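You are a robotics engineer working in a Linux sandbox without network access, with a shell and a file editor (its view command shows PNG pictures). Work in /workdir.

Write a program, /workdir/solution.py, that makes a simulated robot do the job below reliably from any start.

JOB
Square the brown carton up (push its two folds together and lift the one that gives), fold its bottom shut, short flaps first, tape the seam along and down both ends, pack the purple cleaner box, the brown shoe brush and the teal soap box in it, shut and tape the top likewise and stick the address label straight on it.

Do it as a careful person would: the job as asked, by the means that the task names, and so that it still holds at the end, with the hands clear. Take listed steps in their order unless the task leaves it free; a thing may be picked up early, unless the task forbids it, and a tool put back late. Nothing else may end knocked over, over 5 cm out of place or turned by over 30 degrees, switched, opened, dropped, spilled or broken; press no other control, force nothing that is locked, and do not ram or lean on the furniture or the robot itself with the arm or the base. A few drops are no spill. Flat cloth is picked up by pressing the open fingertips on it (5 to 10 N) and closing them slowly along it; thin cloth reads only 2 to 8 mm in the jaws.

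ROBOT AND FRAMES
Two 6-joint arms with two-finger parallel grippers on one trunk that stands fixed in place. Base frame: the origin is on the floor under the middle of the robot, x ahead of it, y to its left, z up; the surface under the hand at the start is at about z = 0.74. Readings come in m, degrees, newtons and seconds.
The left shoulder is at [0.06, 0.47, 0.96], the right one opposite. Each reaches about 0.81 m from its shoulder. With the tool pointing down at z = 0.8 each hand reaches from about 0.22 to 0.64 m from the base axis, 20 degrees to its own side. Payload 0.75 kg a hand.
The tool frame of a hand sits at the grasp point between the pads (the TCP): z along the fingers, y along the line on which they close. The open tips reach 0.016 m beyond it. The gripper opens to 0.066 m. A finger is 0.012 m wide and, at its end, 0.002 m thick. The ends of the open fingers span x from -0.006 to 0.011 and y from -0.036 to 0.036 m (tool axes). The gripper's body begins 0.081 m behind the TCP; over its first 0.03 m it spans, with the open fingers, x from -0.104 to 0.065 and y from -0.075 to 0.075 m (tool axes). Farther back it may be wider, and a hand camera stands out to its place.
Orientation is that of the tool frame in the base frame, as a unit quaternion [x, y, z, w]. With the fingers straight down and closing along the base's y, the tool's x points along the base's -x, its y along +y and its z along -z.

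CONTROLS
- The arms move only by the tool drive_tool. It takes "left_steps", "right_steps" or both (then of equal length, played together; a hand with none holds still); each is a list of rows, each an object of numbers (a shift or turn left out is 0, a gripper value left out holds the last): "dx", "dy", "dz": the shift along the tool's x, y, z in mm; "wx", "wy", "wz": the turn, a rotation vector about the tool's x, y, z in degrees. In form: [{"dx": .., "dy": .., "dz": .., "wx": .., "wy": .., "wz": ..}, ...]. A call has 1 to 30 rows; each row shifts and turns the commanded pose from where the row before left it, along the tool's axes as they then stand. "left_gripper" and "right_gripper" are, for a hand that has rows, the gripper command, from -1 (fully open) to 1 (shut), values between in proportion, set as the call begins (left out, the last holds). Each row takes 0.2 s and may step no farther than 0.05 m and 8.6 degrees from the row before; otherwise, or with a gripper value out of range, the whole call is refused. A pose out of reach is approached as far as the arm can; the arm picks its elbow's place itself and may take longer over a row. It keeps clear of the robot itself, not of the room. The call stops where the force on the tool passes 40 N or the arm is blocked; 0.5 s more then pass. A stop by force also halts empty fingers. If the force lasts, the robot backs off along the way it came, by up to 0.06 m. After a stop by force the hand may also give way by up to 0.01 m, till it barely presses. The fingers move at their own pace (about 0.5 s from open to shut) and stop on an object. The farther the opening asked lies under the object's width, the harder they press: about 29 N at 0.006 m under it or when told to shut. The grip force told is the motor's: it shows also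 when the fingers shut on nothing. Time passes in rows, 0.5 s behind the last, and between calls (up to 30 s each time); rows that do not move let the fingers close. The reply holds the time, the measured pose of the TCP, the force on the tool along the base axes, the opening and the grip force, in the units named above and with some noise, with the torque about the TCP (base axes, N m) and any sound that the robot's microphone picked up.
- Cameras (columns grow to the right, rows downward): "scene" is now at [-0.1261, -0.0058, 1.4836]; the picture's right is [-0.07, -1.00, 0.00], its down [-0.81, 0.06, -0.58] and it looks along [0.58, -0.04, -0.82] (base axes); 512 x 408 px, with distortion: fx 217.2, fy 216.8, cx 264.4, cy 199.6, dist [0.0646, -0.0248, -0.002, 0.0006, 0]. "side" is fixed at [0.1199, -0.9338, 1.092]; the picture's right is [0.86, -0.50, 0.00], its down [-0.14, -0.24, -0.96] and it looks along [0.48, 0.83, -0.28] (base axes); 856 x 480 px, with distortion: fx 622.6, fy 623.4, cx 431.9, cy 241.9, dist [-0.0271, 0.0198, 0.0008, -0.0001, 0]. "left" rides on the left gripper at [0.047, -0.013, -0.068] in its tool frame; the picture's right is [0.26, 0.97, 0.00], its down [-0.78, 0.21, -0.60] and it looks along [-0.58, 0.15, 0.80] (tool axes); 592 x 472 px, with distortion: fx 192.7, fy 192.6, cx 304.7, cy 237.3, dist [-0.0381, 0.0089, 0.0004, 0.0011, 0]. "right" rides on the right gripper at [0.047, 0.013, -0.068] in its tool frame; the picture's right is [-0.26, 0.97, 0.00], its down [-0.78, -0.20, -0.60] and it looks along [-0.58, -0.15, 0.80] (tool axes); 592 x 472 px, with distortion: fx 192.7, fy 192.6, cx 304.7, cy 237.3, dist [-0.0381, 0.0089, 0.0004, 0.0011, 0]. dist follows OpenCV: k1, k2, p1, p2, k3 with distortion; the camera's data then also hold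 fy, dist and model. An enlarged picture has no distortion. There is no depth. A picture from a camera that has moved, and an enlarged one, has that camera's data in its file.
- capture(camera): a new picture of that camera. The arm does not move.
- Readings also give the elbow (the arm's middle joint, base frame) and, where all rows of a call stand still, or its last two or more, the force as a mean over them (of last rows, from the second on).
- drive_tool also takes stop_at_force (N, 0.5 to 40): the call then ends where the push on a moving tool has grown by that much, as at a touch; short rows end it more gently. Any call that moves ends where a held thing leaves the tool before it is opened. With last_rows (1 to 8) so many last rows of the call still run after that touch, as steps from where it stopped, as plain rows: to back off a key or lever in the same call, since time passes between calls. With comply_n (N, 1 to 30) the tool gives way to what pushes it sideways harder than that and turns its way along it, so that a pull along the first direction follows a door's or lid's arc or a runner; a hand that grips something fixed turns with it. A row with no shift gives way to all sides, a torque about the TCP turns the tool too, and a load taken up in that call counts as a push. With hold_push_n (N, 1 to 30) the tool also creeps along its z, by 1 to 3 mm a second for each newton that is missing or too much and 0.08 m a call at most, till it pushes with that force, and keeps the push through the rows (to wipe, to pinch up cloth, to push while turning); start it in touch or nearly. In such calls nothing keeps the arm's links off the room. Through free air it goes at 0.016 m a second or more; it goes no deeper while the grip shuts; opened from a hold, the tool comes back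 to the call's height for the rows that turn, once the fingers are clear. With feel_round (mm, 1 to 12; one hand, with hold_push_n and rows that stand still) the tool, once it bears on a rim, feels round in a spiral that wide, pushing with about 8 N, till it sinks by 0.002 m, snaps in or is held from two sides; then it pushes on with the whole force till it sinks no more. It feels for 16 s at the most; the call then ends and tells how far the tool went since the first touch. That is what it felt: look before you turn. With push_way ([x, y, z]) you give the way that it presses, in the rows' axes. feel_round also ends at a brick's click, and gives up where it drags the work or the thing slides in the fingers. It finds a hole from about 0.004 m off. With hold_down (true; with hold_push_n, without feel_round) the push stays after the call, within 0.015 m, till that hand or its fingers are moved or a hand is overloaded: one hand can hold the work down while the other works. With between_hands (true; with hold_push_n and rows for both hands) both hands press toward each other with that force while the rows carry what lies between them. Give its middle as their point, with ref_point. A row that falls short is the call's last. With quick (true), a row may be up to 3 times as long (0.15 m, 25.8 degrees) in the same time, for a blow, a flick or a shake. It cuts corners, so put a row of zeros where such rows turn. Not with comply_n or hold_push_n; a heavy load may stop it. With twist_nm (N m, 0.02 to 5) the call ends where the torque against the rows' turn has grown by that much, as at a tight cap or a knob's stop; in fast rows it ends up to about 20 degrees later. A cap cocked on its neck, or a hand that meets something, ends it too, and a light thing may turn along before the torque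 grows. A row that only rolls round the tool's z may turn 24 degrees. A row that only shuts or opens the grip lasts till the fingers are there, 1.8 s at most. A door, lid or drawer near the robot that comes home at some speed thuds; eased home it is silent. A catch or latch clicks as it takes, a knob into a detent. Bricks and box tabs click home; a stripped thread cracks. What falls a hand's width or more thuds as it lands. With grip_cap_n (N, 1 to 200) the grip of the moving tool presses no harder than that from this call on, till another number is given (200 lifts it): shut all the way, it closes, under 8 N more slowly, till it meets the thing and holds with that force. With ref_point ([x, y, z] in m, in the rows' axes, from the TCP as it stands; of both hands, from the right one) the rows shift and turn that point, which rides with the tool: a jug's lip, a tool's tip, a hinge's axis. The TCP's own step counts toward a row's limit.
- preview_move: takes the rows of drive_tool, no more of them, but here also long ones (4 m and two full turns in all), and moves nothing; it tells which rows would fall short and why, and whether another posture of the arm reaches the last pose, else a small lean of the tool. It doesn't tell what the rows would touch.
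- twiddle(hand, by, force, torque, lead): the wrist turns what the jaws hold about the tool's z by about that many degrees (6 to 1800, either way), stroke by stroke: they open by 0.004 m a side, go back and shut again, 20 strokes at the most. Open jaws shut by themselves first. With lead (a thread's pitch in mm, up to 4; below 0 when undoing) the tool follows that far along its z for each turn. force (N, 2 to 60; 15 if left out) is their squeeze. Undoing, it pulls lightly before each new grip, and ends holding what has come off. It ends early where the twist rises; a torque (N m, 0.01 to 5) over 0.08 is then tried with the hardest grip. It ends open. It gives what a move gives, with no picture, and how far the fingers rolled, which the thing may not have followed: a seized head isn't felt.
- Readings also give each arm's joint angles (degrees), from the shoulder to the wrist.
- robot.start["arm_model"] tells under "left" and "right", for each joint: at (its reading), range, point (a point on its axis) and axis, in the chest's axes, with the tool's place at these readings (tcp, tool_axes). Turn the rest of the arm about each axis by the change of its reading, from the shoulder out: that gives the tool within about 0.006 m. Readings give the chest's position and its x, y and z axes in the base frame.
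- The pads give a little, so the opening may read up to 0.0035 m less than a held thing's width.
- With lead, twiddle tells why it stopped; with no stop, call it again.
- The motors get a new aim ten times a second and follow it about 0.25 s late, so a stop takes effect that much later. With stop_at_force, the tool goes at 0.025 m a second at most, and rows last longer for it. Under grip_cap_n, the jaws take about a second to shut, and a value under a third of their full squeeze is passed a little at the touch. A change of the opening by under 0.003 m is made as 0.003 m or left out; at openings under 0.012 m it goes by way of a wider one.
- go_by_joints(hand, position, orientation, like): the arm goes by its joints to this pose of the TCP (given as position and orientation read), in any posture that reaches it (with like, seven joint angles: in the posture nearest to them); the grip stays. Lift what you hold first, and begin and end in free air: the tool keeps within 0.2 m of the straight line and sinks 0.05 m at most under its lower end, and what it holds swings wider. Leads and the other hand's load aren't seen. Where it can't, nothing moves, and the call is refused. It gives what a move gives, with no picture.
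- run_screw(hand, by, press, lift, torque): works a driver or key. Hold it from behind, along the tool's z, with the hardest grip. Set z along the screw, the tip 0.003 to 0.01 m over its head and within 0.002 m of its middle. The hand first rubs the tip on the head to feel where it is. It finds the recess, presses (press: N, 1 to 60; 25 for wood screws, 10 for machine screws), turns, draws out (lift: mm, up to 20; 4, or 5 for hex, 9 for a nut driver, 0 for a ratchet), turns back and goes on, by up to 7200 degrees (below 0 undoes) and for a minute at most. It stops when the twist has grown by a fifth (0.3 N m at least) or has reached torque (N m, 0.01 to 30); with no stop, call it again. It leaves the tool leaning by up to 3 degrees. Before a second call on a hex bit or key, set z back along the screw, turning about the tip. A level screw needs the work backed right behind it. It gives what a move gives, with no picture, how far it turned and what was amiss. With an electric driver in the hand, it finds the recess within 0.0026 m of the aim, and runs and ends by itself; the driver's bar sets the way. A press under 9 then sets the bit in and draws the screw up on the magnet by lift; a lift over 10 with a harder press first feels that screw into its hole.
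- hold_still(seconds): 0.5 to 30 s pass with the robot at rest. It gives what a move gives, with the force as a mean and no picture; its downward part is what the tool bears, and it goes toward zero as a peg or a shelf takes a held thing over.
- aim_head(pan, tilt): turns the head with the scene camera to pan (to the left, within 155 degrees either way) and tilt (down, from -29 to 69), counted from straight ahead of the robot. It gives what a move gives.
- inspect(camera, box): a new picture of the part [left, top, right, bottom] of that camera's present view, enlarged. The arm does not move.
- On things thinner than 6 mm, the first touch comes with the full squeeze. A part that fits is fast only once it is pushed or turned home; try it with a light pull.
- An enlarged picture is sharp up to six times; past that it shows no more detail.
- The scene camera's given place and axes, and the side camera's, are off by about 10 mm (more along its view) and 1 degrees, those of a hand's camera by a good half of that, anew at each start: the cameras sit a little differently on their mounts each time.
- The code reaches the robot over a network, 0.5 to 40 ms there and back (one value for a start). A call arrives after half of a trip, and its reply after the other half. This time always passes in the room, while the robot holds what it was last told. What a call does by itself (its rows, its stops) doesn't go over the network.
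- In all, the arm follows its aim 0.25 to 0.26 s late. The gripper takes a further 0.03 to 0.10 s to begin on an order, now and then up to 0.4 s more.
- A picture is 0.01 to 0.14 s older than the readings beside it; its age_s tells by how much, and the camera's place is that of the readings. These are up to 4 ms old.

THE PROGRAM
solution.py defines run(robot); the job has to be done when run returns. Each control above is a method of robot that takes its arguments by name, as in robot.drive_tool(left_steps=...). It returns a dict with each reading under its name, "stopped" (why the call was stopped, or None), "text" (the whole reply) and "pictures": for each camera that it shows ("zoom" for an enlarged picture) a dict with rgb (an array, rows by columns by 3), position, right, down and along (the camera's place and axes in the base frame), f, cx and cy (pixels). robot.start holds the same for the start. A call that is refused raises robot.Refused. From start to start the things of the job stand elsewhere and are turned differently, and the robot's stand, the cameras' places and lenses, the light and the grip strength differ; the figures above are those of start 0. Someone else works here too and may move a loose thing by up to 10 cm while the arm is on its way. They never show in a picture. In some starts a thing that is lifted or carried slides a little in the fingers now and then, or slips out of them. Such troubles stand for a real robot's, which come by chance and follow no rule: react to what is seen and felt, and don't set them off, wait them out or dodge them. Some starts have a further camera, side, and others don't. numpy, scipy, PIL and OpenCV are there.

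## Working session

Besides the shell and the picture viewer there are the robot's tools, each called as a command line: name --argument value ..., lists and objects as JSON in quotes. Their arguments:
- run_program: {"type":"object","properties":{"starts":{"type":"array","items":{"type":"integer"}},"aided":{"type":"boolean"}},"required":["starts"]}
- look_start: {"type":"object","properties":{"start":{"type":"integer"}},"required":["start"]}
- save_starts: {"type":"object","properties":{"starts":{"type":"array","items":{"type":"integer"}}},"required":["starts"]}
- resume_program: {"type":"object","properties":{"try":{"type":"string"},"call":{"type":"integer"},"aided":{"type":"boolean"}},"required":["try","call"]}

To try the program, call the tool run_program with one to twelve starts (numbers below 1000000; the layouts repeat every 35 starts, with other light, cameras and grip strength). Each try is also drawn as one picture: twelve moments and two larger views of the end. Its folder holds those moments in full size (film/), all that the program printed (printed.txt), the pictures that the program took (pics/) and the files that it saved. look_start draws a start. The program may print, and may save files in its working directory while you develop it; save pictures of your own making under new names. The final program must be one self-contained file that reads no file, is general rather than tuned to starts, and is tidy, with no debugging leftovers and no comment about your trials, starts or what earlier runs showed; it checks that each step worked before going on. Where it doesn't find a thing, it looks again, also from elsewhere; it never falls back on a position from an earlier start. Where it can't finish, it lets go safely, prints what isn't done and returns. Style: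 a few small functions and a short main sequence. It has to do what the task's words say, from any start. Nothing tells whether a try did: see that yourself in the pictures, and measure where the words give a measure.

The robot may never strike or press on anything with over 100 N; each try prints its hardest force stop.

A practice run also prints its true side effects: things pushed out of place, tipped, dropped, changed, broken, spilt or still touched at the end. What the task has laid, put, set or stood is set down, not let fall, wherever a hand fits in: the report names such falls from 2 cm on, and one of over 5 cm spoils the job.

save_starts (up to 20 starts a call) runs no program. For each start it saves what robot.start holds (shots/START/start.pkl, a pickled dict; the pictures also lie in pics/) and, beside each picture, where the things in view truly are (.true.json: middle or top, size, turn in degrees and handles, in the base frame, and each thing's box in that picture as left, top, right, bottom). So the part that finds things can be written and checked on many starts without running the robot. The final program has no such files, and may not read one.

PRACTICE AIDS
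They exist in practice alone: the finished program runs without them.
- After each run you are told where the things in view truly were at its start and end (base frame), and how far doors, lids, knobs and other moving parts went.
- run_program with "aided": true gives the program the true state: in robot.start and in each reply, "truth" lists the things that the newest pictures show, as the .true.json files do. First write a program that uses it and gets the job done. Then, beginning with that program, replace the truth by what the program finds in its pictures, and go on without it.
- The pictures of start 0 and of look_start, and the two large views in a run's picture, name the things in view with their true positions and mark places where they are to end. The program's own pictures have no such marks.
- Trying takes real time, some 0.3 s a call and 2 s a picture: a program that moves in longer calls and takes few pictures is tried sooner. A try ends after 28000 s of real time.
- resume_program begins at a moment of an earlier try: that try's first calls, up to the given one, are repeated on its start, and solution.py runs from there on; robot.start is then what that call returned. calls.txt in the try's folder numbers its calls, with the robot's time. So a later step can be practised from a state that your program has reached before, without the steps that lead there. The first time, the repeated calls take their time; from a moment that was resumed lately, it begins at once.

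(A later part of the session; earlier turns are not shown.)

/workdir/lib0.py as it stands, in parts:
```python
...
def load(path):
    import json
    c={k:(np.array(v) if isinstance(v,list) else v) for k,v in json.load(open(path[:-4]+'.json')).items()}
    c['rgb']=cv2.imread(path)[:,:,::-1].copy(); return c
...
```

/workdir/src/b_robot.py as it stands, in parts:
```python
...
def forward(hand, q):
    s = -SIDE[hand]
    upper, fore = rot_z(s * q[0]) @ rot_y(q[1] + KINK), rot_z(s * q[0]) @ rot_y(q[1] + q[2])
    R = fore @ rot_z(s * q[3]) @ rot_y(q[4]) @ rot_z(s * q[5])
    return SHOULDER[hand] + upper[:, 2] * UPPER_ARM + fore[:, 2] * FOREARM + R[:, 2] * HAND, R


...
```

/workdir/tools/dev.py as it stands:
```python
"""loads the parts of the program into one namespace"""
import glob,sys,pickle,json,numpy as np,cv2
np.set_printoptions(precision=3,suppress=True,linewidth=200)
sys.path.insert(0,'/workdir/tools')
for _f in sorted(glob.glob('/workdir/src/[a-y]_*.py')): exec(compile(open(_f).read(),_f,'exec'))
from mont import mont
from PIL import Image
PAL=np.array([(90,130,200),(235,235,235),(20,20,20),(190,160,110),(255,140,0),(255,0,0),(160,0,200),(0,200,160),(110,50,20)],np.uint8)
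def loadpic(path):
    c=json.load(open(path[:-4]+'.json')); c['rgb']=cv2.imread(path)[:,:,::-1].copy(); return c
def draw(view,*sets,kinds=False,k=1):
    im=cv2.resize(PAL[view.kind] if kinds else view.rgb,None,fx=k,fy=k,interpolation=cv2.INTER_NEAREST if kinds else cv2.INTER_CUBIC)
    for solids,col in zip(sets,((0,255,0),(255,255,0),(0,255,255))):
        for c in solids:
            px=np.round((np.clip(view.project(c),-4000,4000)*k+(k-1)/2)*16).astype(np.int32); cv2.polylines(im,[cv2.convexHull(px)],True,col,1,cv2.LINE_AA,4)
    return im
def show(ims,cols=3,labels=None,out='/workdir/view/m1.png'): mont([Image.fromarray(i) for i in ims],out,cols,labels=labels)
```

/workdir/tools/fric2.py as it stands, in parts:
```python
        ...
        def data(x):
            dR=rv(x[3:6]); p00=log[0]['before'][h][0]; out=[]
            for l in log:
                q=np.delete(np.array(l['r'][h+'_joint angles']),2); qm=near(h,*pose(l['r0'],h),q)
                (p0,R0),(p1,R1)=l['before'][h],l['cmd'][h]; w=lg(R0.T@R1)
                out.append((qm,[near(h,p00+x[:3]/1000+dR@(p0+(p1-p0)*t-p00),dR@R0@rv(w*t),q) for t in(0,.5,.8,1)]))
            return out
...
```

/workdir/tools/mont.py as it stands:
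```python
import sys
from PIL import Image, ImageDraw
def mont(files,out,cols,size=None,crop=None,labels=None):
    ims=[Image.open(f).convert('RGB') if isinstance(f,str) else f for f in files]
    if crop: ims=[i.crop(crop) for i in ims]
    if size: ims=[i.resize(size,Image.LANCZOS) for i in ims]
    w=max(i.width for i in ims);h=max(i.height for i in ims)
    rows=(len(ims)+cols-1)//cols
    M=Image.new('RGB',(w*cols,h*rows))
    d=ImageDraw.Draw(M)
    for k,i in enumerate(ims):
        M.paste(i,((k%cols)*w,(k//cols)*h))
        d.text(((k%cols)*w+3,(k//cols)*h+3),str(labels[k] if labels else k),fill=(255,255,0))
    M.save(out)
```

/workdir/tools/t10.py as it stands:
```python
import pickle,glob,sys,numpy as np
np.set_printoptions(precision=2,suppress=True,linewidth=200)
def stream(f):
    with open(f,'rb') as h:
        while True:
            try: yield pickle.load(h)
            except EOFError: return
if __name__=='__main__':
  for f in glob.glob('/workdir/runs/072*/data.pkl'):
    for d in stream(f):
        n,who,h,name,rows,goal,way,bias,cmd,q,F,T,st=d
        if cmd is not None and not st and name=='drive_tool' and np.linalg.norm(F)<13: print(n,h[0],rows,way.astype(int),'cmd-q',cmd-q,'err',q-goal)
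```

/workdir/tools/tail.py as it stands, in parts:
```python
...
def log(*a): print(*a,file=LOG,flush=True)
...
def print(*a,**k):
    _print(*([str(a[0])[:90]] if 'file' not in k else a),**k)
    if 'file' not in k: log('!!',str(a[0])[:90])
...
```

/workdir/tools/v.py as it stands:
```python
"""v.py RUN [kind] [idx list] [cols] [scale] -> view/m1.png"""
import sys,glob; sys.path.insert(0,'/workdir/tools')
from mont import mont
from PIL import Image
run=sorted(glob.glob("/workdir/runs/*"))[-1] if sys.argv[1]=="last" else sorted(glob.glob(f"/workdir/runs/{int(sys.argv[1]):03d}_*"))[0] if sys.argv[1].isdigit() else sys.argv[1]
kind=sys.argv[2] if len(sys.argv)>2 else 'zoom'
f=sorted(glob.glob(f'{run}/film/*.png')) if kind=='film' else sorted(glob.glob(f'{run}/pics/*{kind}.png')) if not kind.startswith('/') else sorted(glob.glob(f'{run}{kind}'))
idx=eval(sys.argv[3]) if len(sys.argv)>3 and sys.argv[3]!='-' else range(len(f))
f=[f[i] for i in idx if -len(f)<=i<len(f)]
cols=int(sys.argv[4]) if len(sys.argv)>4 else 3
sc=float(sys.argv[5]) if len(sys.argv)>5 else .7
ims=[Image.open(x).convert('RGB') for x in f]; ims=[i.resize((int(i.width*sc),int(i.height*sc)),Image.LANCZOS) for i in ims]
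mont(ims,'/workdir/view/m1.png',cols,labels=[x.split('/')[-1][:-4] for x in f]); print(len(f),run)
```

run_program --starts '[5,22,1,10]' --aided true

```text
start 5: the program ran to its end; ended at 215 s after 205 calls; force stops 0; side effects: none; picture: runs/073_start5/film.png
truly, at the start (base frame, m): brown carton middle [0.474, -0.001, 0.742], turned -88.0 degrees; purple cleaner box middle [0.288, 0.168, 0.761], turned -93.0 degrees; brown carton inside top [0.434, -0.002, 0.818], turned -88.0 degrees; brown shoe brush middle [0.436, 0.203, 0.756], turned -80.0 degrees; teal soap box middle [0.297, 0.042, 0.754], turned -168.0 degrees; address label middle [0.595, 0.175, 0.815], turned -94.0 degrees; brown carton front bottom flap middle [0.39, -0.003, 0.742], turned to 0.0 degrees (shut 90.0, open 0.0); brown carton back bottom flap middle [0.394, -0.153, 0.751], turned to 0.0 degrees (shut 90.0, open 0.0); brown carton left bottom flap middle [0.393, 0.032, 0.748], turned to 0.0 degrees (shut 90.0, open 0.0); brown carton left wall middle [0.473, 0.034, 0.748], turned to 2.0 degrees (shut 90.0, open 0.0); brown carton back wall middle [0.478, -0.151, 0.751], turned to 178.0 degrees (shut 90.0, open 0.0); label feeder middle [0.633, 0.172, 0.777], turned -94.0 degrees; brown carton left top flap middle [0.553, 0.036, 0.748], turned to 0.0 degrees (shut 90.0, open 0.0); brown carton front top flap middle [0.557, 0.001, 0.742], turned to 0.0 degrees (shut 90.0, open 0.0); brown carton back top flap middle [0.561, -0.149, 0.751], turned to 0.0 degrees (shut 90.0, open 0.0); folded teal t-shirt middle [0.428, 0.513, 0.771], turned -89.0 degrees
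truly, at the end (base frame, m): brown carton middle [0.348, 0.036, 0.742], turned -84.0 degrees; purple cleaner box middle [0.484, 0.317, 0.761], turned 1.0 degrees; brown carton inside top [0.309, 0.032, 0.818], turned -84.0 degrees; brown shoe brush middle [0.279, 0.67, 0.756], turned -89.0 degrees; teal soap box middle [0.396, 0.694, 0.754], turned -180.0 degrees; address label middle [0.595, 0.175, 0.815], turned -94.0 degrees; brown carton left bottom flap middle [0.256, 0.142, 0.819], turned to -0.0 degrees (shut 90.0, open 0.0); brown carton left wall middle [0.336, 0.151, 0.819], turned to 92.4 degrees (shut 90.0, open 0.0); brown carton left top flap middle [0.415, 0.159, 0.819], turned to -0.0 degrees (shut 90.0, open 0.0); brown carton back bottom flap middle [0.264, 0.034, 0.895], turned to 0.0 degrees (shut 90.0, open 0.0); brown carton back wall middle [0.347, 0.043, 0.895], turned to 87.6 degrees (shut 90.0, open 0.0); red tape gun middle [0.424, -0.369, 0.769], turned -7.0 degrees; brown carton back top flap middle [0.431, 0.051, 0.895], turned to 0.0 degrees (shut 90.0, open 0.0); brown carton right bottom flap middle [0.28, -0.08, 0.819], turned to -0.0 degrees (shut 90.0, open 0.0); yellow knob middle [0.313, -0.582, 0.75], turned 90.0 degrees; brown carton right wall middle [0.359, -0.072, 0.819], turned to 92.4 degrees (shut 90.0, open 0.0)
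truly, parts that move: brown carton front bottom flap turns from 90 (shut) to 0 (open) degrees: 0 at the start, 0 to 0.1 on the way, 0.1 at the end; brown carton back bottom flap turns from 90 (shut) to 0 (open) degrees: 0 at the start, 0 to 0 on the way, 0 at the end; brown carton left bottom flap turns from 90 (shut) to 0 (open) degrees: 0 at the start, 0 to 0 on the way, -0 at the end; brown carton left wall turns from 90 (shut) to 0 (open) degrees: 2 at the start, 2 to 135 on the way, 92.4 at the end; brown carton back wall turns from 90 (shut) to 0 (open) degrees: 178 at the start, 45 to 178 on the way, 87.6 at the end; brown carton left top flap turns from 90 (shut) to 0 (open) degrees: 0 at the start, 0 to 0 on the way, -0 at the end; brown carton front top flap turns from 90 (shut) to 0 (open) degrees: 0 at the start, 0 to 0.2 on the way, 0.2 at the end; brown carton back top flap turns from 90 (shut) to 0 (open) degrees: 0 at the start, 0 to 0 on the way, 0 at the end
stand_up: a pose is out of reach
stand_up: a pose is out of reach
Not done: stand it on its top flaps; fold the short bottom flaps; turn it to the gun; shut

start 22: the program ran to its end; ended at 206 s after 201 calls; force stops 0; side effects: none; picture: runs/073_start22/film.png
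truly, at the start (base frame, m): brown carton middle [0.418, -0.253, 0.742], turned -94.0 degrees; purple cleaner box middle [0.32, -0.041, 0.761], turned -96.0 degrees; brown carton inside top [0.379, -0.251, 0.818], turned -94.0 degrees; brown shoe brush middle [0.452, -0.056, 0.756], turned -54.0 degrees; teal soap box middle [0.448, 0.081, 0.754], turned 78.0 degrees; address label middle [0.545, 0.013, 0.815], turned -89.0 degrees; brown carton back wall middle [0.408, -0.403, 0.751], turned to 178.0 degrees (shut 90.0, open 0.0); brown carton back bottom flap middle [0.325, -0.397, 0.751], turned to 0.0 degrees (shut 90.0, open 0.0); brown carton back top flap middle [0.492, -0.409, 0.751], turned to 0.0 degrees (shut 90.0, open 0.0); brown carton front bottom flap middle [0.335, -0.248, 0.742], turned to 0.0 degrees (shut 90.0, open 0.0); brown carton left wall middle [0.421, -0.218, 0.748], turned to 2.0 degrees (shut 90.0, open 0.0); brown carton left bottom flap middle [0.341, -0.213, 0.748], turned to 0.0 degrees (shut 90.0, open 0.0); brown carton front top flap middle [0.502, -0.259, 0.742], turned to 0.0 degrees (shut 90.0, open 0.0); brown carton left top flap middle [0.5, -0.224, 0.748], turned to 0.0 degrees (shut 90.0, open 0.0); folded teal t-shirt middle [0.428, 0.313, 0.771], turned -89.0 degrees; folded teal t-shirt middle [0.431, 0.317, 0.75], turned -91.0 degrees
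truly, at the end (base frame, m): brown carton middle [0.348, -0.11, 0.742], turned -88.0 degrees; purple cleaner box middle [0.417, 0.488, 0.761], turned 0.0 degrees; brown carton inside top [0.308, -0.111, 0.818], turned -88.0 degrees; brown shoe brush middle [0.29, 0.51, 0.756], turned -89.0 degrees; teal soap box middle [0.552, 0.497, 0.754], turned 89.0 degrees; address label middle [0.545, 0.013, 0.815], turned -89.0 degrees; brown carton right bottom flap middle [0.271, -0.221, 0.819], turned to -0.0 degrees (shut 90.0, open 0.0); brown carton right wall middle [0.351, -0.219, 0.819], turned to 92.4 degrees (shut 90.0, open 0.0); brown carton back bottom flap middle [0.264, -0.106, 0.895], turned to 0.1 degrees (shut 90.0, open 0.0); folded teal t-shirt middle [0.428, 0.313, 0.771], turned -89.0 degrees; brown carton back wall middle [0.347, -0.104, 0.895], turned to 87.6 degrees (shut 90.0, open 0.0); brown carton right top flap middle [0.431, -0.216, 0.819], turned to -0.0 degrees (shut 90.0, open 0.0); folded teal t-shirt middle [0.431, 0.317, 0.75], turned -91.0 degrees; brown carton back top flap middle [0.431, -0.101, 0.895], turned to 0.1 degrees (shut 90.0, open 0.0); brown carton left bottom flap middle [0.264, 0.002, 0.819], turned to -0.0 degrees (shut 90.0, open 0.0); brown carton left wall middle [0.344, 0.005, 0.819], turned to 92.4 degrees (shut 90.0, open 0.0)
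truly, parts that move: brown carton back wall turns from 90 (shut) to 0 (open) degrees: 178 at the start, 45 to 178 on the way, 87.6 at the end; brown carton back bottom flap turns from 90 (shut) to 0 (open) degrees: 0 at the start, 0 to 0.1 on the way, 0.1 at the end; brown carton back top flap turns from 90 (shut) to 0 (open) degrees: 0 at the start, 0 to 0.1 on the way, 0.1 at the end; brown carton front bottom flap turns from 90 (shut) to 0 (open) degrees: 0 at the start, 0 to 0.1 on the way, 0.1 at the end; brown carton left wall turns from 90 (shut) to 0 (open) degrees: 2 at the start, 2 to 135 on the way, 92.4 at the end; brown carton left bottom flap turns from 90 (shut) to 0 (open) degrees: 0 at the start, 0 to 0 on the way, -0 at the end; brown carton front top flap turns from 90 (shut) to 0 (open) degrees: 0 at the start, 0 to 0.1 on the way, 0.1 at the end; brown carton left top flap turns from 90 (shut) to 0 (open) degrees: 0 at the start, 0 to 0 on the way, -0 at the end
stand_up: a pose is out of reach
stand_up: a pose is out of reach
Not done: stand it on its top flaps; fold the short bottom flaps; turn it to the gun; shut

start 1: the program ran to its end; ended at 116 s after 119 calls; force stops 0; side effects: none; picture: runs/073_start1/film.png
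truly, at the start (base frame, m): brown carton middle [0.447, -0.051, 0.742], turned -87.0 degrees; purple cleaner box middle [0.304, 0.179, 0.761], turned -91.0 degrees; brown carton inside top [0.408, -0.053, 0.818], turned -87.0 degrees; brown shoe brush middle [0.367, 0.182, 0.756], turned -89.0 degrees; teal soap box middle [0.458, 0.2, 0.754], turned -96.0 degrees; address label middle [0.563, 0.175, 0.815], turned -77.0 degrees; brown carton left bottom flap middle [0.366, -0.02, 0.748], turned to 0.0 degrees (shut 90.0, open 0.0); brown carton front bottom flap middle [0.364, -0.055, 0.742], turned to 0.0 degrees (shut 90.0, open 0.0); label feeder middle [0.6, 0.183, 0.777], turned -77.0 degrees; brown carton back bottom flap middle [0.372, -0.205, 0.751], turned to 0.0 degrees (shut 90.0, open 0.0); brown carton left wall middle [0.445, -0.016, 0.748], turned to 2.0 degrees (shut 90.0, open 0.0); brown carton right bottom flap middle [0.378, -0.24, 0.744], turned to -0.0 degrees (shut 90.0, open 0.0); folded teal t-shirt middle [0.428, 0.513, 0.771], turned -89.0 degrees; brown carton back wall middle [0.456, -0.201, 0.751], turned to 178.0 degrees (shut 90.0, open 0.0); brown carton left top flap middle [0.525, -0.011, 0.748], turned to 0.0 degrees (shut 90.0, open 0.0); folded teal t-shirt middle [0.431, 0.517, 0.75], turned -91.0 degrees
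truly, at the end (base frame, m): brown carton middle [0.447, -0.051, 0.742], turned -87.0 degrees; purple cleaner box middle [0.492, 0.298, 0.761], turned 0.0 degrees; brown carton inside top [0.408, -0.053, 0.818], turned -87.0 degrees; brown shoe brush middle [0.286, 0.131, 0.756], turned -100.0 degrees; teal soap box middle [0.458, 0.2, 0.754], turned -96.0 degrees; address label middle [0.563, 0.175, 0.815], turned -77.0 degrees; red tape gun middle [0.425, -0.386, 0.769], turned 15.0 degrees; brown carton right bottom flap middle [0.378, -0.24, 0.744], turned to -0.0 degrees (shut 90.0, open 0.0); brown carton back bottom flap middle [0.372, -0.205, 0.751], turned to 0.0 degrees (shut 90.0, open 0.0); yellow knob middle [0.313, -0.582, 0.75], turned 90.0 degrees; brown carton right wall middle [0.458, -0.236, 0.744], turned to 2.0 degrees (shut 90.0, open 0.0); brown carton back wall middle [0.456, -0.201, 0.751], turned to 178.0 degrees (shut 90.0, open 0.0); folded teal t-shirt middle [0.428, 0.513, 0.771], turned -89.0 degrees; red toe brush middle [0.404, -0.635, 0.786], turned -90.0 degrees; folded teal t-shirt middle [0.431, 0.517, 0.75], turned -91.0 degrees; yellow knob middle [0.313, -0.65, 0.75], turned 90.0 degrees
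truly, parts that move: brown carton left bottom flap turns from 90 (shut) to 0 (open) degrees: 0 at the start, 0 to 0 on the way, 0 at the end; brown carton front bottom flap turns from 90 (shut) to 0 (open) degrees: 0 at the start, 0 to 0 on the way, 0 at the end; brown carton back bottom flap turns from 90 (shut) to 0 (open) degrees: 0 at the start, 0 to 0 on the way, 0 at the end; brown carton left wall turns from 90 (shut) to 0 (open) degrees: 2 at the start, 2 to 2 on the way, 2 at the end; brown carton right bottom flap turns from 90 (shut) to 0 (open) degrees: -0 at the start, -0 to -0 on the way, -0 at the end; brown carton back wall turns from 90 (shut) to 0 (open) degrees: 178 at the start, 178 to 178 on the way, 178 at the end; brown carton left top flap turns from 90 (shut) to 0 (open) degrees: 0 at the start, 0 to 0 on the way, 0 at the end; brown carton right wall turns from 90 (shut) to 0 (open) degrees: 2 at the start, 2 to 2 on the way, 2 at the end
park: the jaws did not close on the thing
park: stopped in row 6 (left hand): the held thing left the tool; the commanded pose is no
While letting go: the shoe brush did not get to its place
While letting go: a pose is out of reach
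Not done: clear the work place; square the carton up; stand it on its top flaps; fold the

start 10: the program ran to its end; ended at 222 s after 218 calls; force stops 0; side effects: none; picture: runs/073_start10/film.png
truly, at the start (base frame, m): purple cleaner box middle [0.315, 0.173, 0.761], turned -95.0 degrees; brown carton inside top [0.398, -0.145, 0.818], turned -90.0 degrees; brown shoe brush middle [0.436, 0.168, 0.756], turned 1.0 degrees; teal soap box middle [0.453, 0.07, 0.754], turned -95.0 degrees; address label middle [0.536, 0.08, 0.815], turned -90.0 degrees; brown carton back bottom flap middle [0.354, -0.295, 0.751], turned to 0.0 degrees (shut 90.0, open 0.0); brown carton front bottom flap middle [0.354, -0.145, 0.742], turned to 0.0 degrees (shut 90.0, open 0.0); brown carton left bottom flap middle [0.358, -0.11, 0.748], turned to 0.0 degrees (shut 90.0, open 0.0); brown carton back wall middle [0.438, -0.295, 0.751], turned to 178.0 degrees (shut 90.0, open 0.0); brown carton left wall middle [0.438, -0.11, 0.748], turned to 2.0 degrees (shut 90.0, open 0.0); brown carton back top flap middle [0.522, -0.295, 0.751], turned to 0.0 degrees (shut 90.0, open 0.0); brown carton front top flap middle [0.522, -0.145, 0.742], turned to 0.0 degrees (shut 90.0, open 0.0); brown carton left top flap middle [0.518, -0.11, 0.748], turned to 0.0 degrees (shut 90.0, open 0.0); label feeder middle [0.574, 0.08, 0.777], turned -90.0 degrees; red tape gun middle [0.447, -0.526, 0.769], turned 10.0 degrees
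truly, at the end (base frame, m): brown carton middle [0.347, -0.1, 0.742], turned -88.0 degrees; purple cleaner box middle [0.434, 0.268, 0.761], turned 0.0 degrees; brown carton inside top [0.307, -0.101, 0.818], turned -88.0 degrees; brown shoe brush middle [0.375, 0.59, 0.756], turned 0.0 degrees; teal soap box middle [0.494, 0.607, 0.754], turned -90.0 degrees; address label middle [0.536, 0.08, 0.815], turned -90.0 degrees; brown carton right bottom flap middle [0.271, -0.211, 0.819], turned to -0.0 degrees (shut 90.0, open 0.0); brown carton right wall middle [0.351, -0.208, 0.819], turned to 92.4 degrees (shut 90.0, open 0.0); brown carton back bottom flap middle [0.263, -0.096, 0.895], turned to 0.0 degrees (shut 90.0, open 0.0); brown carton right top flap middle [0.43, -0.205, 0.819], turned to -0.0 degrees (shut 90.0, open 0.0); brown carton back wall middle [0.346, -0.093, 0.895], turned to 87.6 degrees (shut 90.0, open 0.0); folded teal t-shirt middle [0.428, 0.413, 0.771], turned -89.0 degrees; brown carton back top flap middle [0.43, -0.09, 0.895], turned to 0.0 degrees (shut 90.0, open 0.0); brown carton left bottom flap middle [0.262, 0.012, 0.819], turned to -0.0 degrees (shut 90.0, open 0.0); brown carton left wall middle [0.342, 0.015, 0.819], turned to 92.4 degrees (shut 90.0, open 0.0); folded teal t-shirt middle [0.431, 0.417, 0.75], turned -91.0 degrees
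truly, parts that move: brown carton back bottom flap turns from 90 (shut) to 0 (open) degrees: 0 at the start, 0 to 0 on the way, 0 at the end; brown carton front bottom flap turns from 90 (shut) to 0 (open) degrees: 0 at the start, 0 to 0.1 on the way, 0.1 at the end; brown carton left bottom flap turns from 90 (shut) to 0 (open) degrees: 0 at the start, 0 to 0 on the way, -0 at the end; brown carton back wall turns from 90 (shut) to 0 (open) degrees: 178 at the start, 45 to 178 on the way, 87.6 at the end; brown carton left wall turns from 90 (shut) to 0 (open) degrees: 2 at the start, 2 to 135 on the way, 92.4 at the end; brown carton back top flap turns from 90 (shut) to 0 (open) degrees: 0 at the start, 0 to 0 on the way, 0 at the end; brown carton front top flap turns from 90 (shut) to 0 (open) degrees: 0 at the start, 0 to 0.1 on the way, 0.1 at the end; brown carton left top flap turns from 90 (shut) to 0 (open) degrees: 0 at the start, 0 to 0 on the way, -0 at the end
stand_up: a pose is out of reach
stand_up: a pose is out of reach
Not done: stand it on its top flaps; fold the short bottom flaps; turn it to the gun; shut
```

```bash
cd /workdir; cat > tools/lg.sh <<'E'
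#!/bin/bash
# lg.sh RUN START from-step [to-step] : log without pic lines unless P=1
f=/workdir/runs/$(printf %03d $1)_start$2/log.txt
awk -v a="$3" -v b="${4:-99}" '/^== /{s=$2} /^END/{print; exit} (s>=a && s<=b){print}' $f | { [ -z "$P" ] && grep -v '^        pic' || cat; } | sed -E 's/ +/ /g; s/\[ /[/g' | cut -c1-${W:-190}
E
chmod +x tools/lg.sh; tools/lg.sh 73 1 1; tools/lg.sh 73 5 2
```

```text
== 1 clear_table () after call 46 t=49.1 real 62
fix [0.45 -7.889 -10.446 0.153 -0.027 0.57 ] [-0.905 0.348 -0.395 1.646 1.548 -0.944] [1.392 0.078 -0.065 -2.486 -1.088 -0.427] [0.048 0.019 -0.063] edge 0.23900000000000007
 find pic47 park:1 cleaner box (0.303 0.177 -90) err[-1 -2] 1 z0.761 tilt0 0.1s
 48 54.5 take_good:8 d17 L[-2 0 -1] w60 F13 
 find pic50 take_good:8 cleaner box (0.303 0.178 -90) err[-1 -1] 1 z0.761 tilt0 0.1s
 51 55.8 take_good:13 d3 L[-1 -1 0] w60 F6 
 53 57.2 take_good:14 d4 L[-2 0 -1] w60 F6 
 55 58.1 take_good:14 d1 L[0 1 -2] w60 F14 
 56 58.8 take_good:14 d1 L[0 1 -1] w60 F8 
 57 60.2 take_good:15 d3 L[0 1 -1] w40 F4 
 59 62.2 take_good:17 d7 L[0 1 1] w40 F9 
 61 65.4 set_down:2 d13 L[-1 2 -2] w40 F19 
 63 67.2 set_down:3 d6 L[0 3 0] w40 F7 
 65 68.0 set_down:3 d1 L[-1 1 -2] w40 F11 
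 66 68.8 set_down:3 d1 L[-2 0 -2] w40 F18 
 67 70.7 set_down:4 d7 L[0 0 -1] w40 F5 
 69 72.1 set_down:8 d3 L[0 0 -1] w59 F6 
 71 74.1 set_down:9 d7 L[-1 -1 4] w59 F9 
 find pic73 park:1 shoe brush (0.365 0.182 -88) err[-2 0] 1 z0.756 tilt0 0.1s
 74 78.8 take_good:8 d19 L[0 -1 0] w59 F6 
 find pic76 take_good:8 shoe brush (0.365 0.182 -88) err[-2 0] 1 z0.756 tilt0 0.1s
 77 80.1 take_good:13 d3 L[-1 0 2] w59 F6 
 79 81.5 take_good:14 d4 L[-1 -1 0] w59 F6 
 81 83.4 take_good:15 d3 L[-1 0 -1] w0 F4 
!! park: the jaws did not close on the thing
 83 84.8 let_go:11 d3 L[-2 0 -3] w15 F4 R[1 -1 0] w66 F1 
 85 86.0 let_go:11 d3 L[-1 0 1] w15 F9 R[-1 -1 -2] w66 F11 
 87 88.0 let_go:11 d7 L[-1 0 1] w15 F8 R[-1 -1 -1] w66 F11 
 89 90.1 let_go:11 g0 L[-85 109 2] w15 F13 
 90 91.7 let_go:11 g0 R[0 189 -49] w66 F5 
 find pic91 park:1 shoe brush (0.288 0.137 -90) err[-2 -1] 1 z0.756 tilt0 0.2s
 92 95.3 take_good:8 d14 L[-1 1 -2] w58 F12 
 find pic94 take_good:8 shoe brush (0.288 0.137 -90) err[-2 -1] 1 z0.756 tilt0 0.1s
 95 96.6 take_good:13 d3 L[-1 0 0] w58 F6 
 97 98.0 take_good:14 d4 L[-1 0 -1] w58 F7 
 99 99.4 take_good:15 d3 L[-1 0 -2] w39 F7 
 101 101.7 take_good:17 d7 L[-2 0 -45] w0 F2 stopped in row 6 (left hand): the held thing left the tool
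!! park: stopped in row 6 (left hand): the held thing left the tool; the commanded pose is no
 103 102.9 set_down:2 d3 L[0 2 -2] w0 F7 
 105 104.7 set_down:3 d6 L[3 2 -3] w0 F6 
 107 105.5 set_down:3 d1 L[-2 1 -4] w0 F11 
 108 106.2 set_down:3 d1 L[-2 0 -1] w0 F12 
 109 108.2 set_down:4 d7 L[3 -7 21] w0 F36 
!! While letting go: the shoe brush did not get to its place
 111 110.0 let_go:11 d3 L[4 -7 22] w15 F3 R[0 -1 -1] w66 F2 
!! While letting go: a pose is out of reach
 113 111.2 let_go:11 d3 L[-5 6 -25] w15 F12 R[0 1 -4] w66 F11 
 115 113.2 let_go:11 d7 L[-8 10 -30] w15 F7 R[0 1 -2] w66 F10 
 117 115.0 let_go:11 g0 L[-9 150 3] w15 F12 
 118 115.9 let_go:11 g0 R[1 2 -40] w66 F7 
!! Not done: clear the work place; square the carton up; stand it on its top flaps; fold the 
END 119 115.9 c[0.452 -0.126 0.746] yaw-86.7 uz-0.00 vz-0.00 th2 
== 2 square_up () after call 125 t=128.7 real 137
 find pic126 square_up:3 carton (0.473 -0.008 -89) 0.1s
 find pic127 slide_flat:4 carton (0.473 -0.006 -91) 0.1s
 128 132.6 slide_flat:6 d15 R[-1 1 -2] w66 F23 
 find pic130 slide_flat:6 carton (0.473 -0.006 -90) err[-3 -5 0] | c[0.476 -0.076 0.746] yaw-88.5 uz-0.00 vz0.00 th2 0.1s
 131 134.0 slide_flat:8 d3 R[-3 1 2] w66 F7 
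 133 135.2 slide_flat:9 d3 R[-3 1 1] w66 F6 
 135 136.2 slide_flat:9 d2 R[-3 1 0] w66 F7 
 137 137.2 slide_flat:9 d2 R[-3 1 2] w66 F15 
 139 138.3 slide_flat:9 d2 R[-3 1 5] w66 F25 
 141 141.3 slide_flat:10 d12 R[7 3 12] w66 F16 
 143 143.0 slide_flat:11 d5 R[1 1 1] w66 F7 
 find pic145 slide_flat:4 carton (0.344 0.028 -85) err[-5 -2 0] | c[0.355 -0.045 0.746] yaw-84.1 uz-0.00 vz0.00 th2 0.1s
 146 147.0 square_up:6 d15 L[0 -2 -1] w0 F10 R[0 -1 -1] w66 F14 
 find pic148 square_up:6 carton (0.344 0.025 -85) err[-5 -5 0] | c[0.355 -0.045 0.746] yaw-84.1 uz0.00 vz0.00 th2 0.1s
 149 148.4 square_up:7 d3 L[2 -2 1] w0 F9 R[-1 -3 -2] w66 F5 
 151 149.6 square_up:8 d3 L[0 -3 1] w0 F8 R[1 -3 -3] w66 F11 
 153 150.6 square_up:8 d2 L[-1 -3 0] w0 F11 R[2 -2 -2] w66 F11 
 155 151.7 square_up:8 d2 L[-1 -2 0] w0 F11 R[2 -3 1] w66 F24 
 157 152.7 square_up:8 d2 L[-1 -2 2] w0 F20 R[2 -3 5] w66 F33 
 159 153.8 square_up:8 d2 L[0 -2 6] w0 F33 
 161 154.8 square_up:9 d2 L[0 -2 2] w0 F13 R[1 -2 -1] w66 F13 
 163 155.8 square_up:10 d2 L[-1 1 -1] w0 F11 R[-1 0 -1] w66 F12 
 165 159.3 square_up:11 d14 L[2 4 -1] w0 F14 R[1 -7 -2] w66 F10 
 167 165.9 square_up:15 d30 L[-1 -16 -7] w0 F10 R[4 -32 36] w65 F12 
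 169 167.5 square_up:15 d5 L[0 -1 3] w0 F9 R[4 1 14] w66 F21 
 171 180.1 square_up:16 h0 
 172 183.3 square_up:17 d13 R[0 2 -1] w66 F14 
 find pic174 square_up:19 carton (0.344 0.035 -85) shear91 err[-3 -3 0] | c[0.348 0.039 0.819] yaw-83.9 uz-0.00 vz-0.00 th92 0.1s
== 3 stand_up () after call 174 t=183.3 real 189
 175 184.8 stand_up:3 d4 L[-1 1 -1] w0 F8 R[1 -1 -1] w66 F8 
 177 189.9 stand_up:4 d21 L[0 -2 -1] w40 F5 R[-1 0 -2] w40 F5 
 find pic179 stand_up:4 carton (0.344 0.035 -85) shear91 err[-4 -3 0] | c[0.348 0.039 0.819] yaw-83.9 uz0.00 vz-0.00 th92 0.1s
 180 191.8 stand_up:7 d5 L[0 -1 1] w40 F11 R[-2 -2 12] w40 F5 
!! stand_up: a pose is out of reach
 182 193.6 let_go:11 d3 L[2 2 0] w55 F4 R[-1 0 -1] w55 F6 
 184 194.8 let_go:11 d3 L[0 5 -7] w55 F11 R[2 -2 -10] w55 F13 
 186 196.6 let_go:11 d6 L[-2 2 -7] w55 F7 R[-2 1 -12] w55 F8 
 188 198.5 let_go:11 g0 L[112 137 -1] w55 F5 
 189 200.5 let_go:11 g0 R[96 -256 4] w55 F12 
 190 201.5 stand_up:3 d2 L[-1 1 -7] w55 F8 R[2 1 -4] w55 F7 
 192 204.3 stand_up:4 d11 L[-1 0 -2] w40 F6 R[-1 -2 -2] w40 F11 
 find pic194 stand_up:4 carton (0.344 0.035 -86) shear91 err[-4 -3 0] | c[0.348 0.039 0.819] yaw-83.9 uz0.00 vz-0.00 th92 0.1s
 195 206.1 stand_up:7 d5 L[-1 1 2] w39 F9 R[-1 -2 11] w40 F5 
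!! stand_up: a pose is out of reach
 197 207.9 let_go:11 d3 L[1 2 0] w54 F6 R[0 0 -1] w55 F5 
 199 209.1 let_go:11 d3 L[0 3 -9] w54 F11 R[-1 -2 -8] w55 F12 
 201 210.9 let_go:11 d6 L[-3 0 -10] w54 F8 R[-2 0 -10] w55 F8 
 203 212.8 let_go:11 g0 L[111 133 -2] w54 F8 
 204 214.8 let_go:11 g0 R[96 -258 4] w55 F12 
!! Not done: stand it on its top flaps; fold the short bottom flaps; turn it to the gun; shut
END 205 214.8 c[0.348 0.039 0.819] yaw-83.9 uz-0.00 vz-0.00 th92 
```

```bash
cd /workdir; sed -n '178,182p' runs/073_start5/calls.txt | cut -c1-400; cat > tools/t11.py <<'E'
from dev import *
from t10 import stream
for s in(5,22,10):
  for d in stream(f'/workdir/runs/073_start{s}/data.pkl'):
    n,who,h,name,rows,goal,way,bias,cmd,q,F,T,st=d
    if who=='stand_up:7':
        for nm,k in(('cmd',cmd),('meas',q)):
            p,R=forward(h,k); b=p-R[:,2]*.12; print(s,n,h,nm,p,'dip',round(math.degrees(math.asin(-R[2,2]))),b,round(math.hypot(max(b[0]-.17,0),max(b[2]-.83,0)),3),k.round())
E
cd tools; python t11.py; cd ..; tools/lg.sh 73 22 3 | head -8;  tools/lg.sh 73 10 3 | head -8; python tools/v.py runs/073_start1 zoom "[-22,-21,-20,-19,-14,-13,-12,-11,-10]" 3 .8
```

```text
178 189.9 s inspect
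179 190.0 s inspect
180 191.8 s drive_tool
181 191.8 s inspect
182 193.6 s drive_tool
5 180 left cmd [0.2  0.14 0.84] dip 43 [0.12 0.16 0.92] 0.09 [ 90.  17. 131. -71.  50. 136.]
5 180 left meas [0.2  0.14 0.84] dip 43 [0.12 0.16 0.92] 0.093 [ 90.  17. 131. -70.  51. 136.]
5 180 right cmd [ 0.21 -0.09  0.83] dip 46 [ 0.13 -0.12  0.91] 0.084 [ 86.  21. 125. -76.  40. 124.]
5 180 right meas [ 0.21 -0.09  0.84] dip 46 [ 0.13 -0.12  0.93] 0.097 [ 86.  18. 125. -73.  41. 121.]
5 195 left cmd [0.2  0.14 0.84] dip 43 [0.12 0.16 0.92] 0.089 [ 90.  17. 132. -71.  50. 136.]
5 195 left meas [0.2  0.14 0.84] dip 43 [0.12 0.16 0.92] 0.093 [ 90.  16. 131. -70.  50. 136.]
5 195 right cmd [ 0.21 -0.09  0.83] dip 46 [ 0.13 -0.12  0.91] 0.084 [ 87.  21. 125. -75.  40. 124.]
5 195 right meas [ 0.21 -0.09  0.84] dip 46 [ 0.13 -0.12  0.93] 0.097 [ 86.  19. 125. -73.  41. 120.]
22 176 left cmd [0.21 0.01 0.83] dip 45 [0.13 0.03 0.91] 0.084 [ 88.  33. 101. -61.  51. 117.]
22 176 left meas [0.21 0.01 0.83] dip 46 [0.13 0.03 0.92] 0.089 [ 88.  32. 101. -60.  51. 116.]
22 176 right cmd [ 0.22 -0.23  0.83] dip 44 [ 0.14 -0.25  0.91] 0.084 [ 84.   7. 153. -94.  41. 146.]
22 176 right meas [ 0.22 -0.23  0.84] dip 44 [ 0.14 -0.25  0.92] 0.09 [ 83.   5. 153. -92.  41. 144.]
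22 191 left cmd [0.21 0.01 0.83] dip 45 [0.13 0.03 0.91] 0.083 [ 88.  33. 101. -61.  51. 117.]
22 191 left meas [0.21 0.01 0.83] dip 45 [0.13 0.03 0.92] 0.086 [ 88.  33. 101. -60.  51. 116.]
22 191 right cmd [ 0.22 -0.23  0.83] dip 44 [ 0.14 -0.25  0.91] 0.084 [ 83.   7. 153. -94.  41. 146.]
22 191 right meas [ 0.22 -0.23  0.84] dip 44 [ 0.14 -0.25  0.92] 0.089 [ 84.   6. 152. -91.  41. 144.]
10 193 left cmd [0.2  0.01 0.83] dip 45 [0.11 0.03 0.92] 0.087 [ 90.  32. 102. -61.  50. 120.]
10 193 left meas [0.19 0.01 0.84] dip 46 [0.11 0.03 0.93] 0.096 [ 90.  31. 102. -60.  51. 118.]
10 193 right cmd [ 0.21 -0.22  0.83] dip 45 [ 0.13 -0.24  0.92] 0.085 [ 86.   7. 151. -89.  41. 146.]
10 193 right meas [ 0.21 -0.22  0.84] dip 45 [ 0.13 -0.24  0.92] 0.094 [ 86.   5. 150. -85.  41. 142.]
10 208 left cmd [0.2  0.01 0.83] dip 45 [0.11 0.03 0.92] 0.087 [ 90.  32. 102. -61.  50. 120.]
10 208 left meas [0.2  0.01 0.84] dip 46 [0.12 0.03 0.93] 0.095 [ 90.  31. 102. -60.  51. 118.]
10 208 right cmd [ 0.21 -0.22  0.83] dip 45 [ 0.13 -0.25  0.91] 0.084 [ 86.   7. 151. -89.  41. 146.]
10 208 right meas [ 0.21 -0.22  0.84] dip 45 [ 0.13 -0.24  0.92] 0.093 [ 86.   6. 150. -86.  41. 142.]
== 3 stand_up () after call 170 t=175.2 real 180
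 171 176.7 stand_up:3 d4 L[2 -1 1] w0 F9 R[0 -2 0] w66 F9 
 173 181.1 stand_up:4 d19 L[-2 0 -1] w40 F4 R[1 -1 1] w40 F11 
 find pic175 stand_up:4 carton (0.356 -0.120 -89) shear98 err[9 -3 0] | c[0.348 -0.107 0.819] yaw-88.2 uz0.00 vz0.00 th92 0.1s
 176 182.8 stand_up:7 d5 L[-3 0 4] w40 F6 R[1 -2 4] w40 F7 
!! stand_up: a pose is out of reach
 178 185.0 let_go:11 d3 L[0 1 -2] w55 F1 R[0 1 -2] w55 F6 
 180 186.2 let_go:11 d3 L[-1 3 -12] w55 F16 R[-1 -2 -6] w55 F11 
== 3 stand_up () after call 187 t=190.3 real 196
 188 191.9 stand_up:3 d4 L[0 1 1] w0 F8 R[-1 -1 3] w66 F9 
 190 196.6 stand_up:4 d20 L[-2 0 -1] w40 F3 R[-2 2 2] w40 F13 
 find pic192 stand_up:4 carton (0.344 -0.109 -88) shear98 err[-3 -2 0] | c[0.347 -0.096 0.819] yaw-87.9 uz0.00 vz0.00 th92 0.1s
 193 198.4 stand_up:7 d5 L[-3 -2 8] w40 F5 R[-4 1 7] w40 F8 
!! stand_up: a pose is out of reach
 195 200.3 let_go:11 d3 L[0 1 -1] w55 F4 R[0 -1 -1] w55 F2 
 197 201.5 let_go:11 d3 L[0 3 -8] w55 F14 R[0 -3 -4] w55 F14 
9 runs/073_start1
```

View /workdir/view/m1.png

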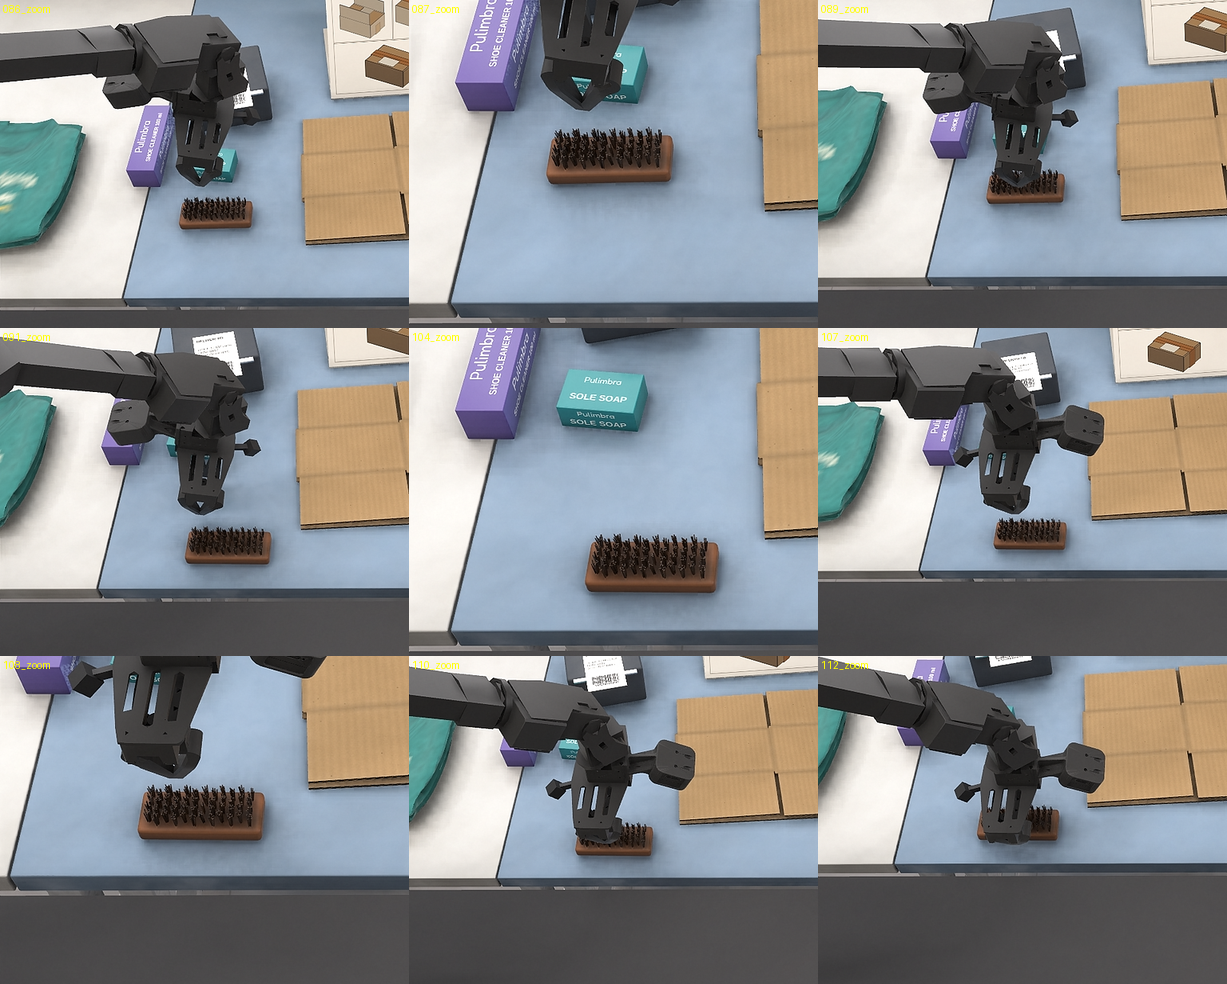

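```bash
cd /workdir; ls runs/073_start1/pics | grep png | tr '\n' ' ' | cut -c1-900; echo; grep -h -o "[^.;]*out of reach[^\n]*" runs/0[0-6]*/printed.txt | cut -c1-330 | sed -E 's/[0-9.]+/N/g' | sort | uniq -c | sort -rn | head
```

```text
000_left.png 000_right.png 000_scene.png 000_side.png 002_scene.png 003_right.png 008_right.png 010_zoom.png 011_zoom.png 014_zoom.png 015_zoom.png 017_zoom.png 018_zoom.png 021_zoom.png 022_zoom.png 024_zoom.png 025_zoom.png 028_zoom.png 029_zoom.png 031_zoom.png 032_zoom.png 034_zoom.png 035_zoom.png 039_zoom.png 040_zoom.png 044_zoom.png 045_zoom.png 046_zoom.png 047_zoom.png 048_zoom.png 049_zoom.png 050_zoom.png 051_zoom.png 052_zoom.png 053_zoom.png 056_zoom.png 057_zoom.png 059_zoom.png 061_zoom.png 066_zoom.png 068_zoom.png 071_zoom.png 073_zoom.png 078_zoom.png 080_zoom.png 082_zoom.png 083_zoom.png 086_zoom.png 087_zoom.png 089_zoom.png 091_zoom.png 093_zoom.png 096_zoom.png 098_zoom.png 100_zoom.png 104_zoom.png 107_zoom.png 108_zoom.png 110_zoom.png 112_zoom.png 114_zoom.png 117_zoom.png 119_zoom.png 121_zoom.png 126_zoom.png 128_zoom.png 130_zoom.png 132_zoom.png 136_zoom.pn

      7    ! ['right hand out of reach, approached as far as the arm ca
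      2 N degrees)", "right hand out of reach, approached as far as the arm ca
      2    ! ["left hand out of reach, approached as far as the arm ca
```

```bash
cd /workdir; grep -r -h -o -i ".\{0,100\}out of reach.\{0,300\}" runs/0[0-6]*/*.txt | sed -E 's/[0-9.]+/N/g' | sort | uniq -c | sort -rn | head -8; python - <<'E'
import pickle,glob,re,collections
c=collections.Counter()
for f in glob.glob('/workdir/runs/0[0-6]*/log.pkl'):
    try:
        for l in pickle.load(open(f,'rb')):
            t=l['r']['text'] if isinstance(l,dict) else ''
            if 'reach' in t: c[re.sub(r'[0-9.]+','N',t.split('\n')[0])[:400]]+=1
    except Exception as e: pass
for k,v in c.most_common(8): print(v,k)
E
```

```text
      7    ! ['right hand out of reach, approached as far as the arm can: row N (row N: joint N at its end (N is at the shoulder); short by N m and N degrees)']
      2    ! ["left hand out of reach, approached as far as the arm can: row N (row N: the arm would meet the robot's body; short by N m and N degrees)", "right hand out of reach, approached as far as the arm can: row N (row N: the arm would meet the robot's body; short by N m and N degrees)"]
```

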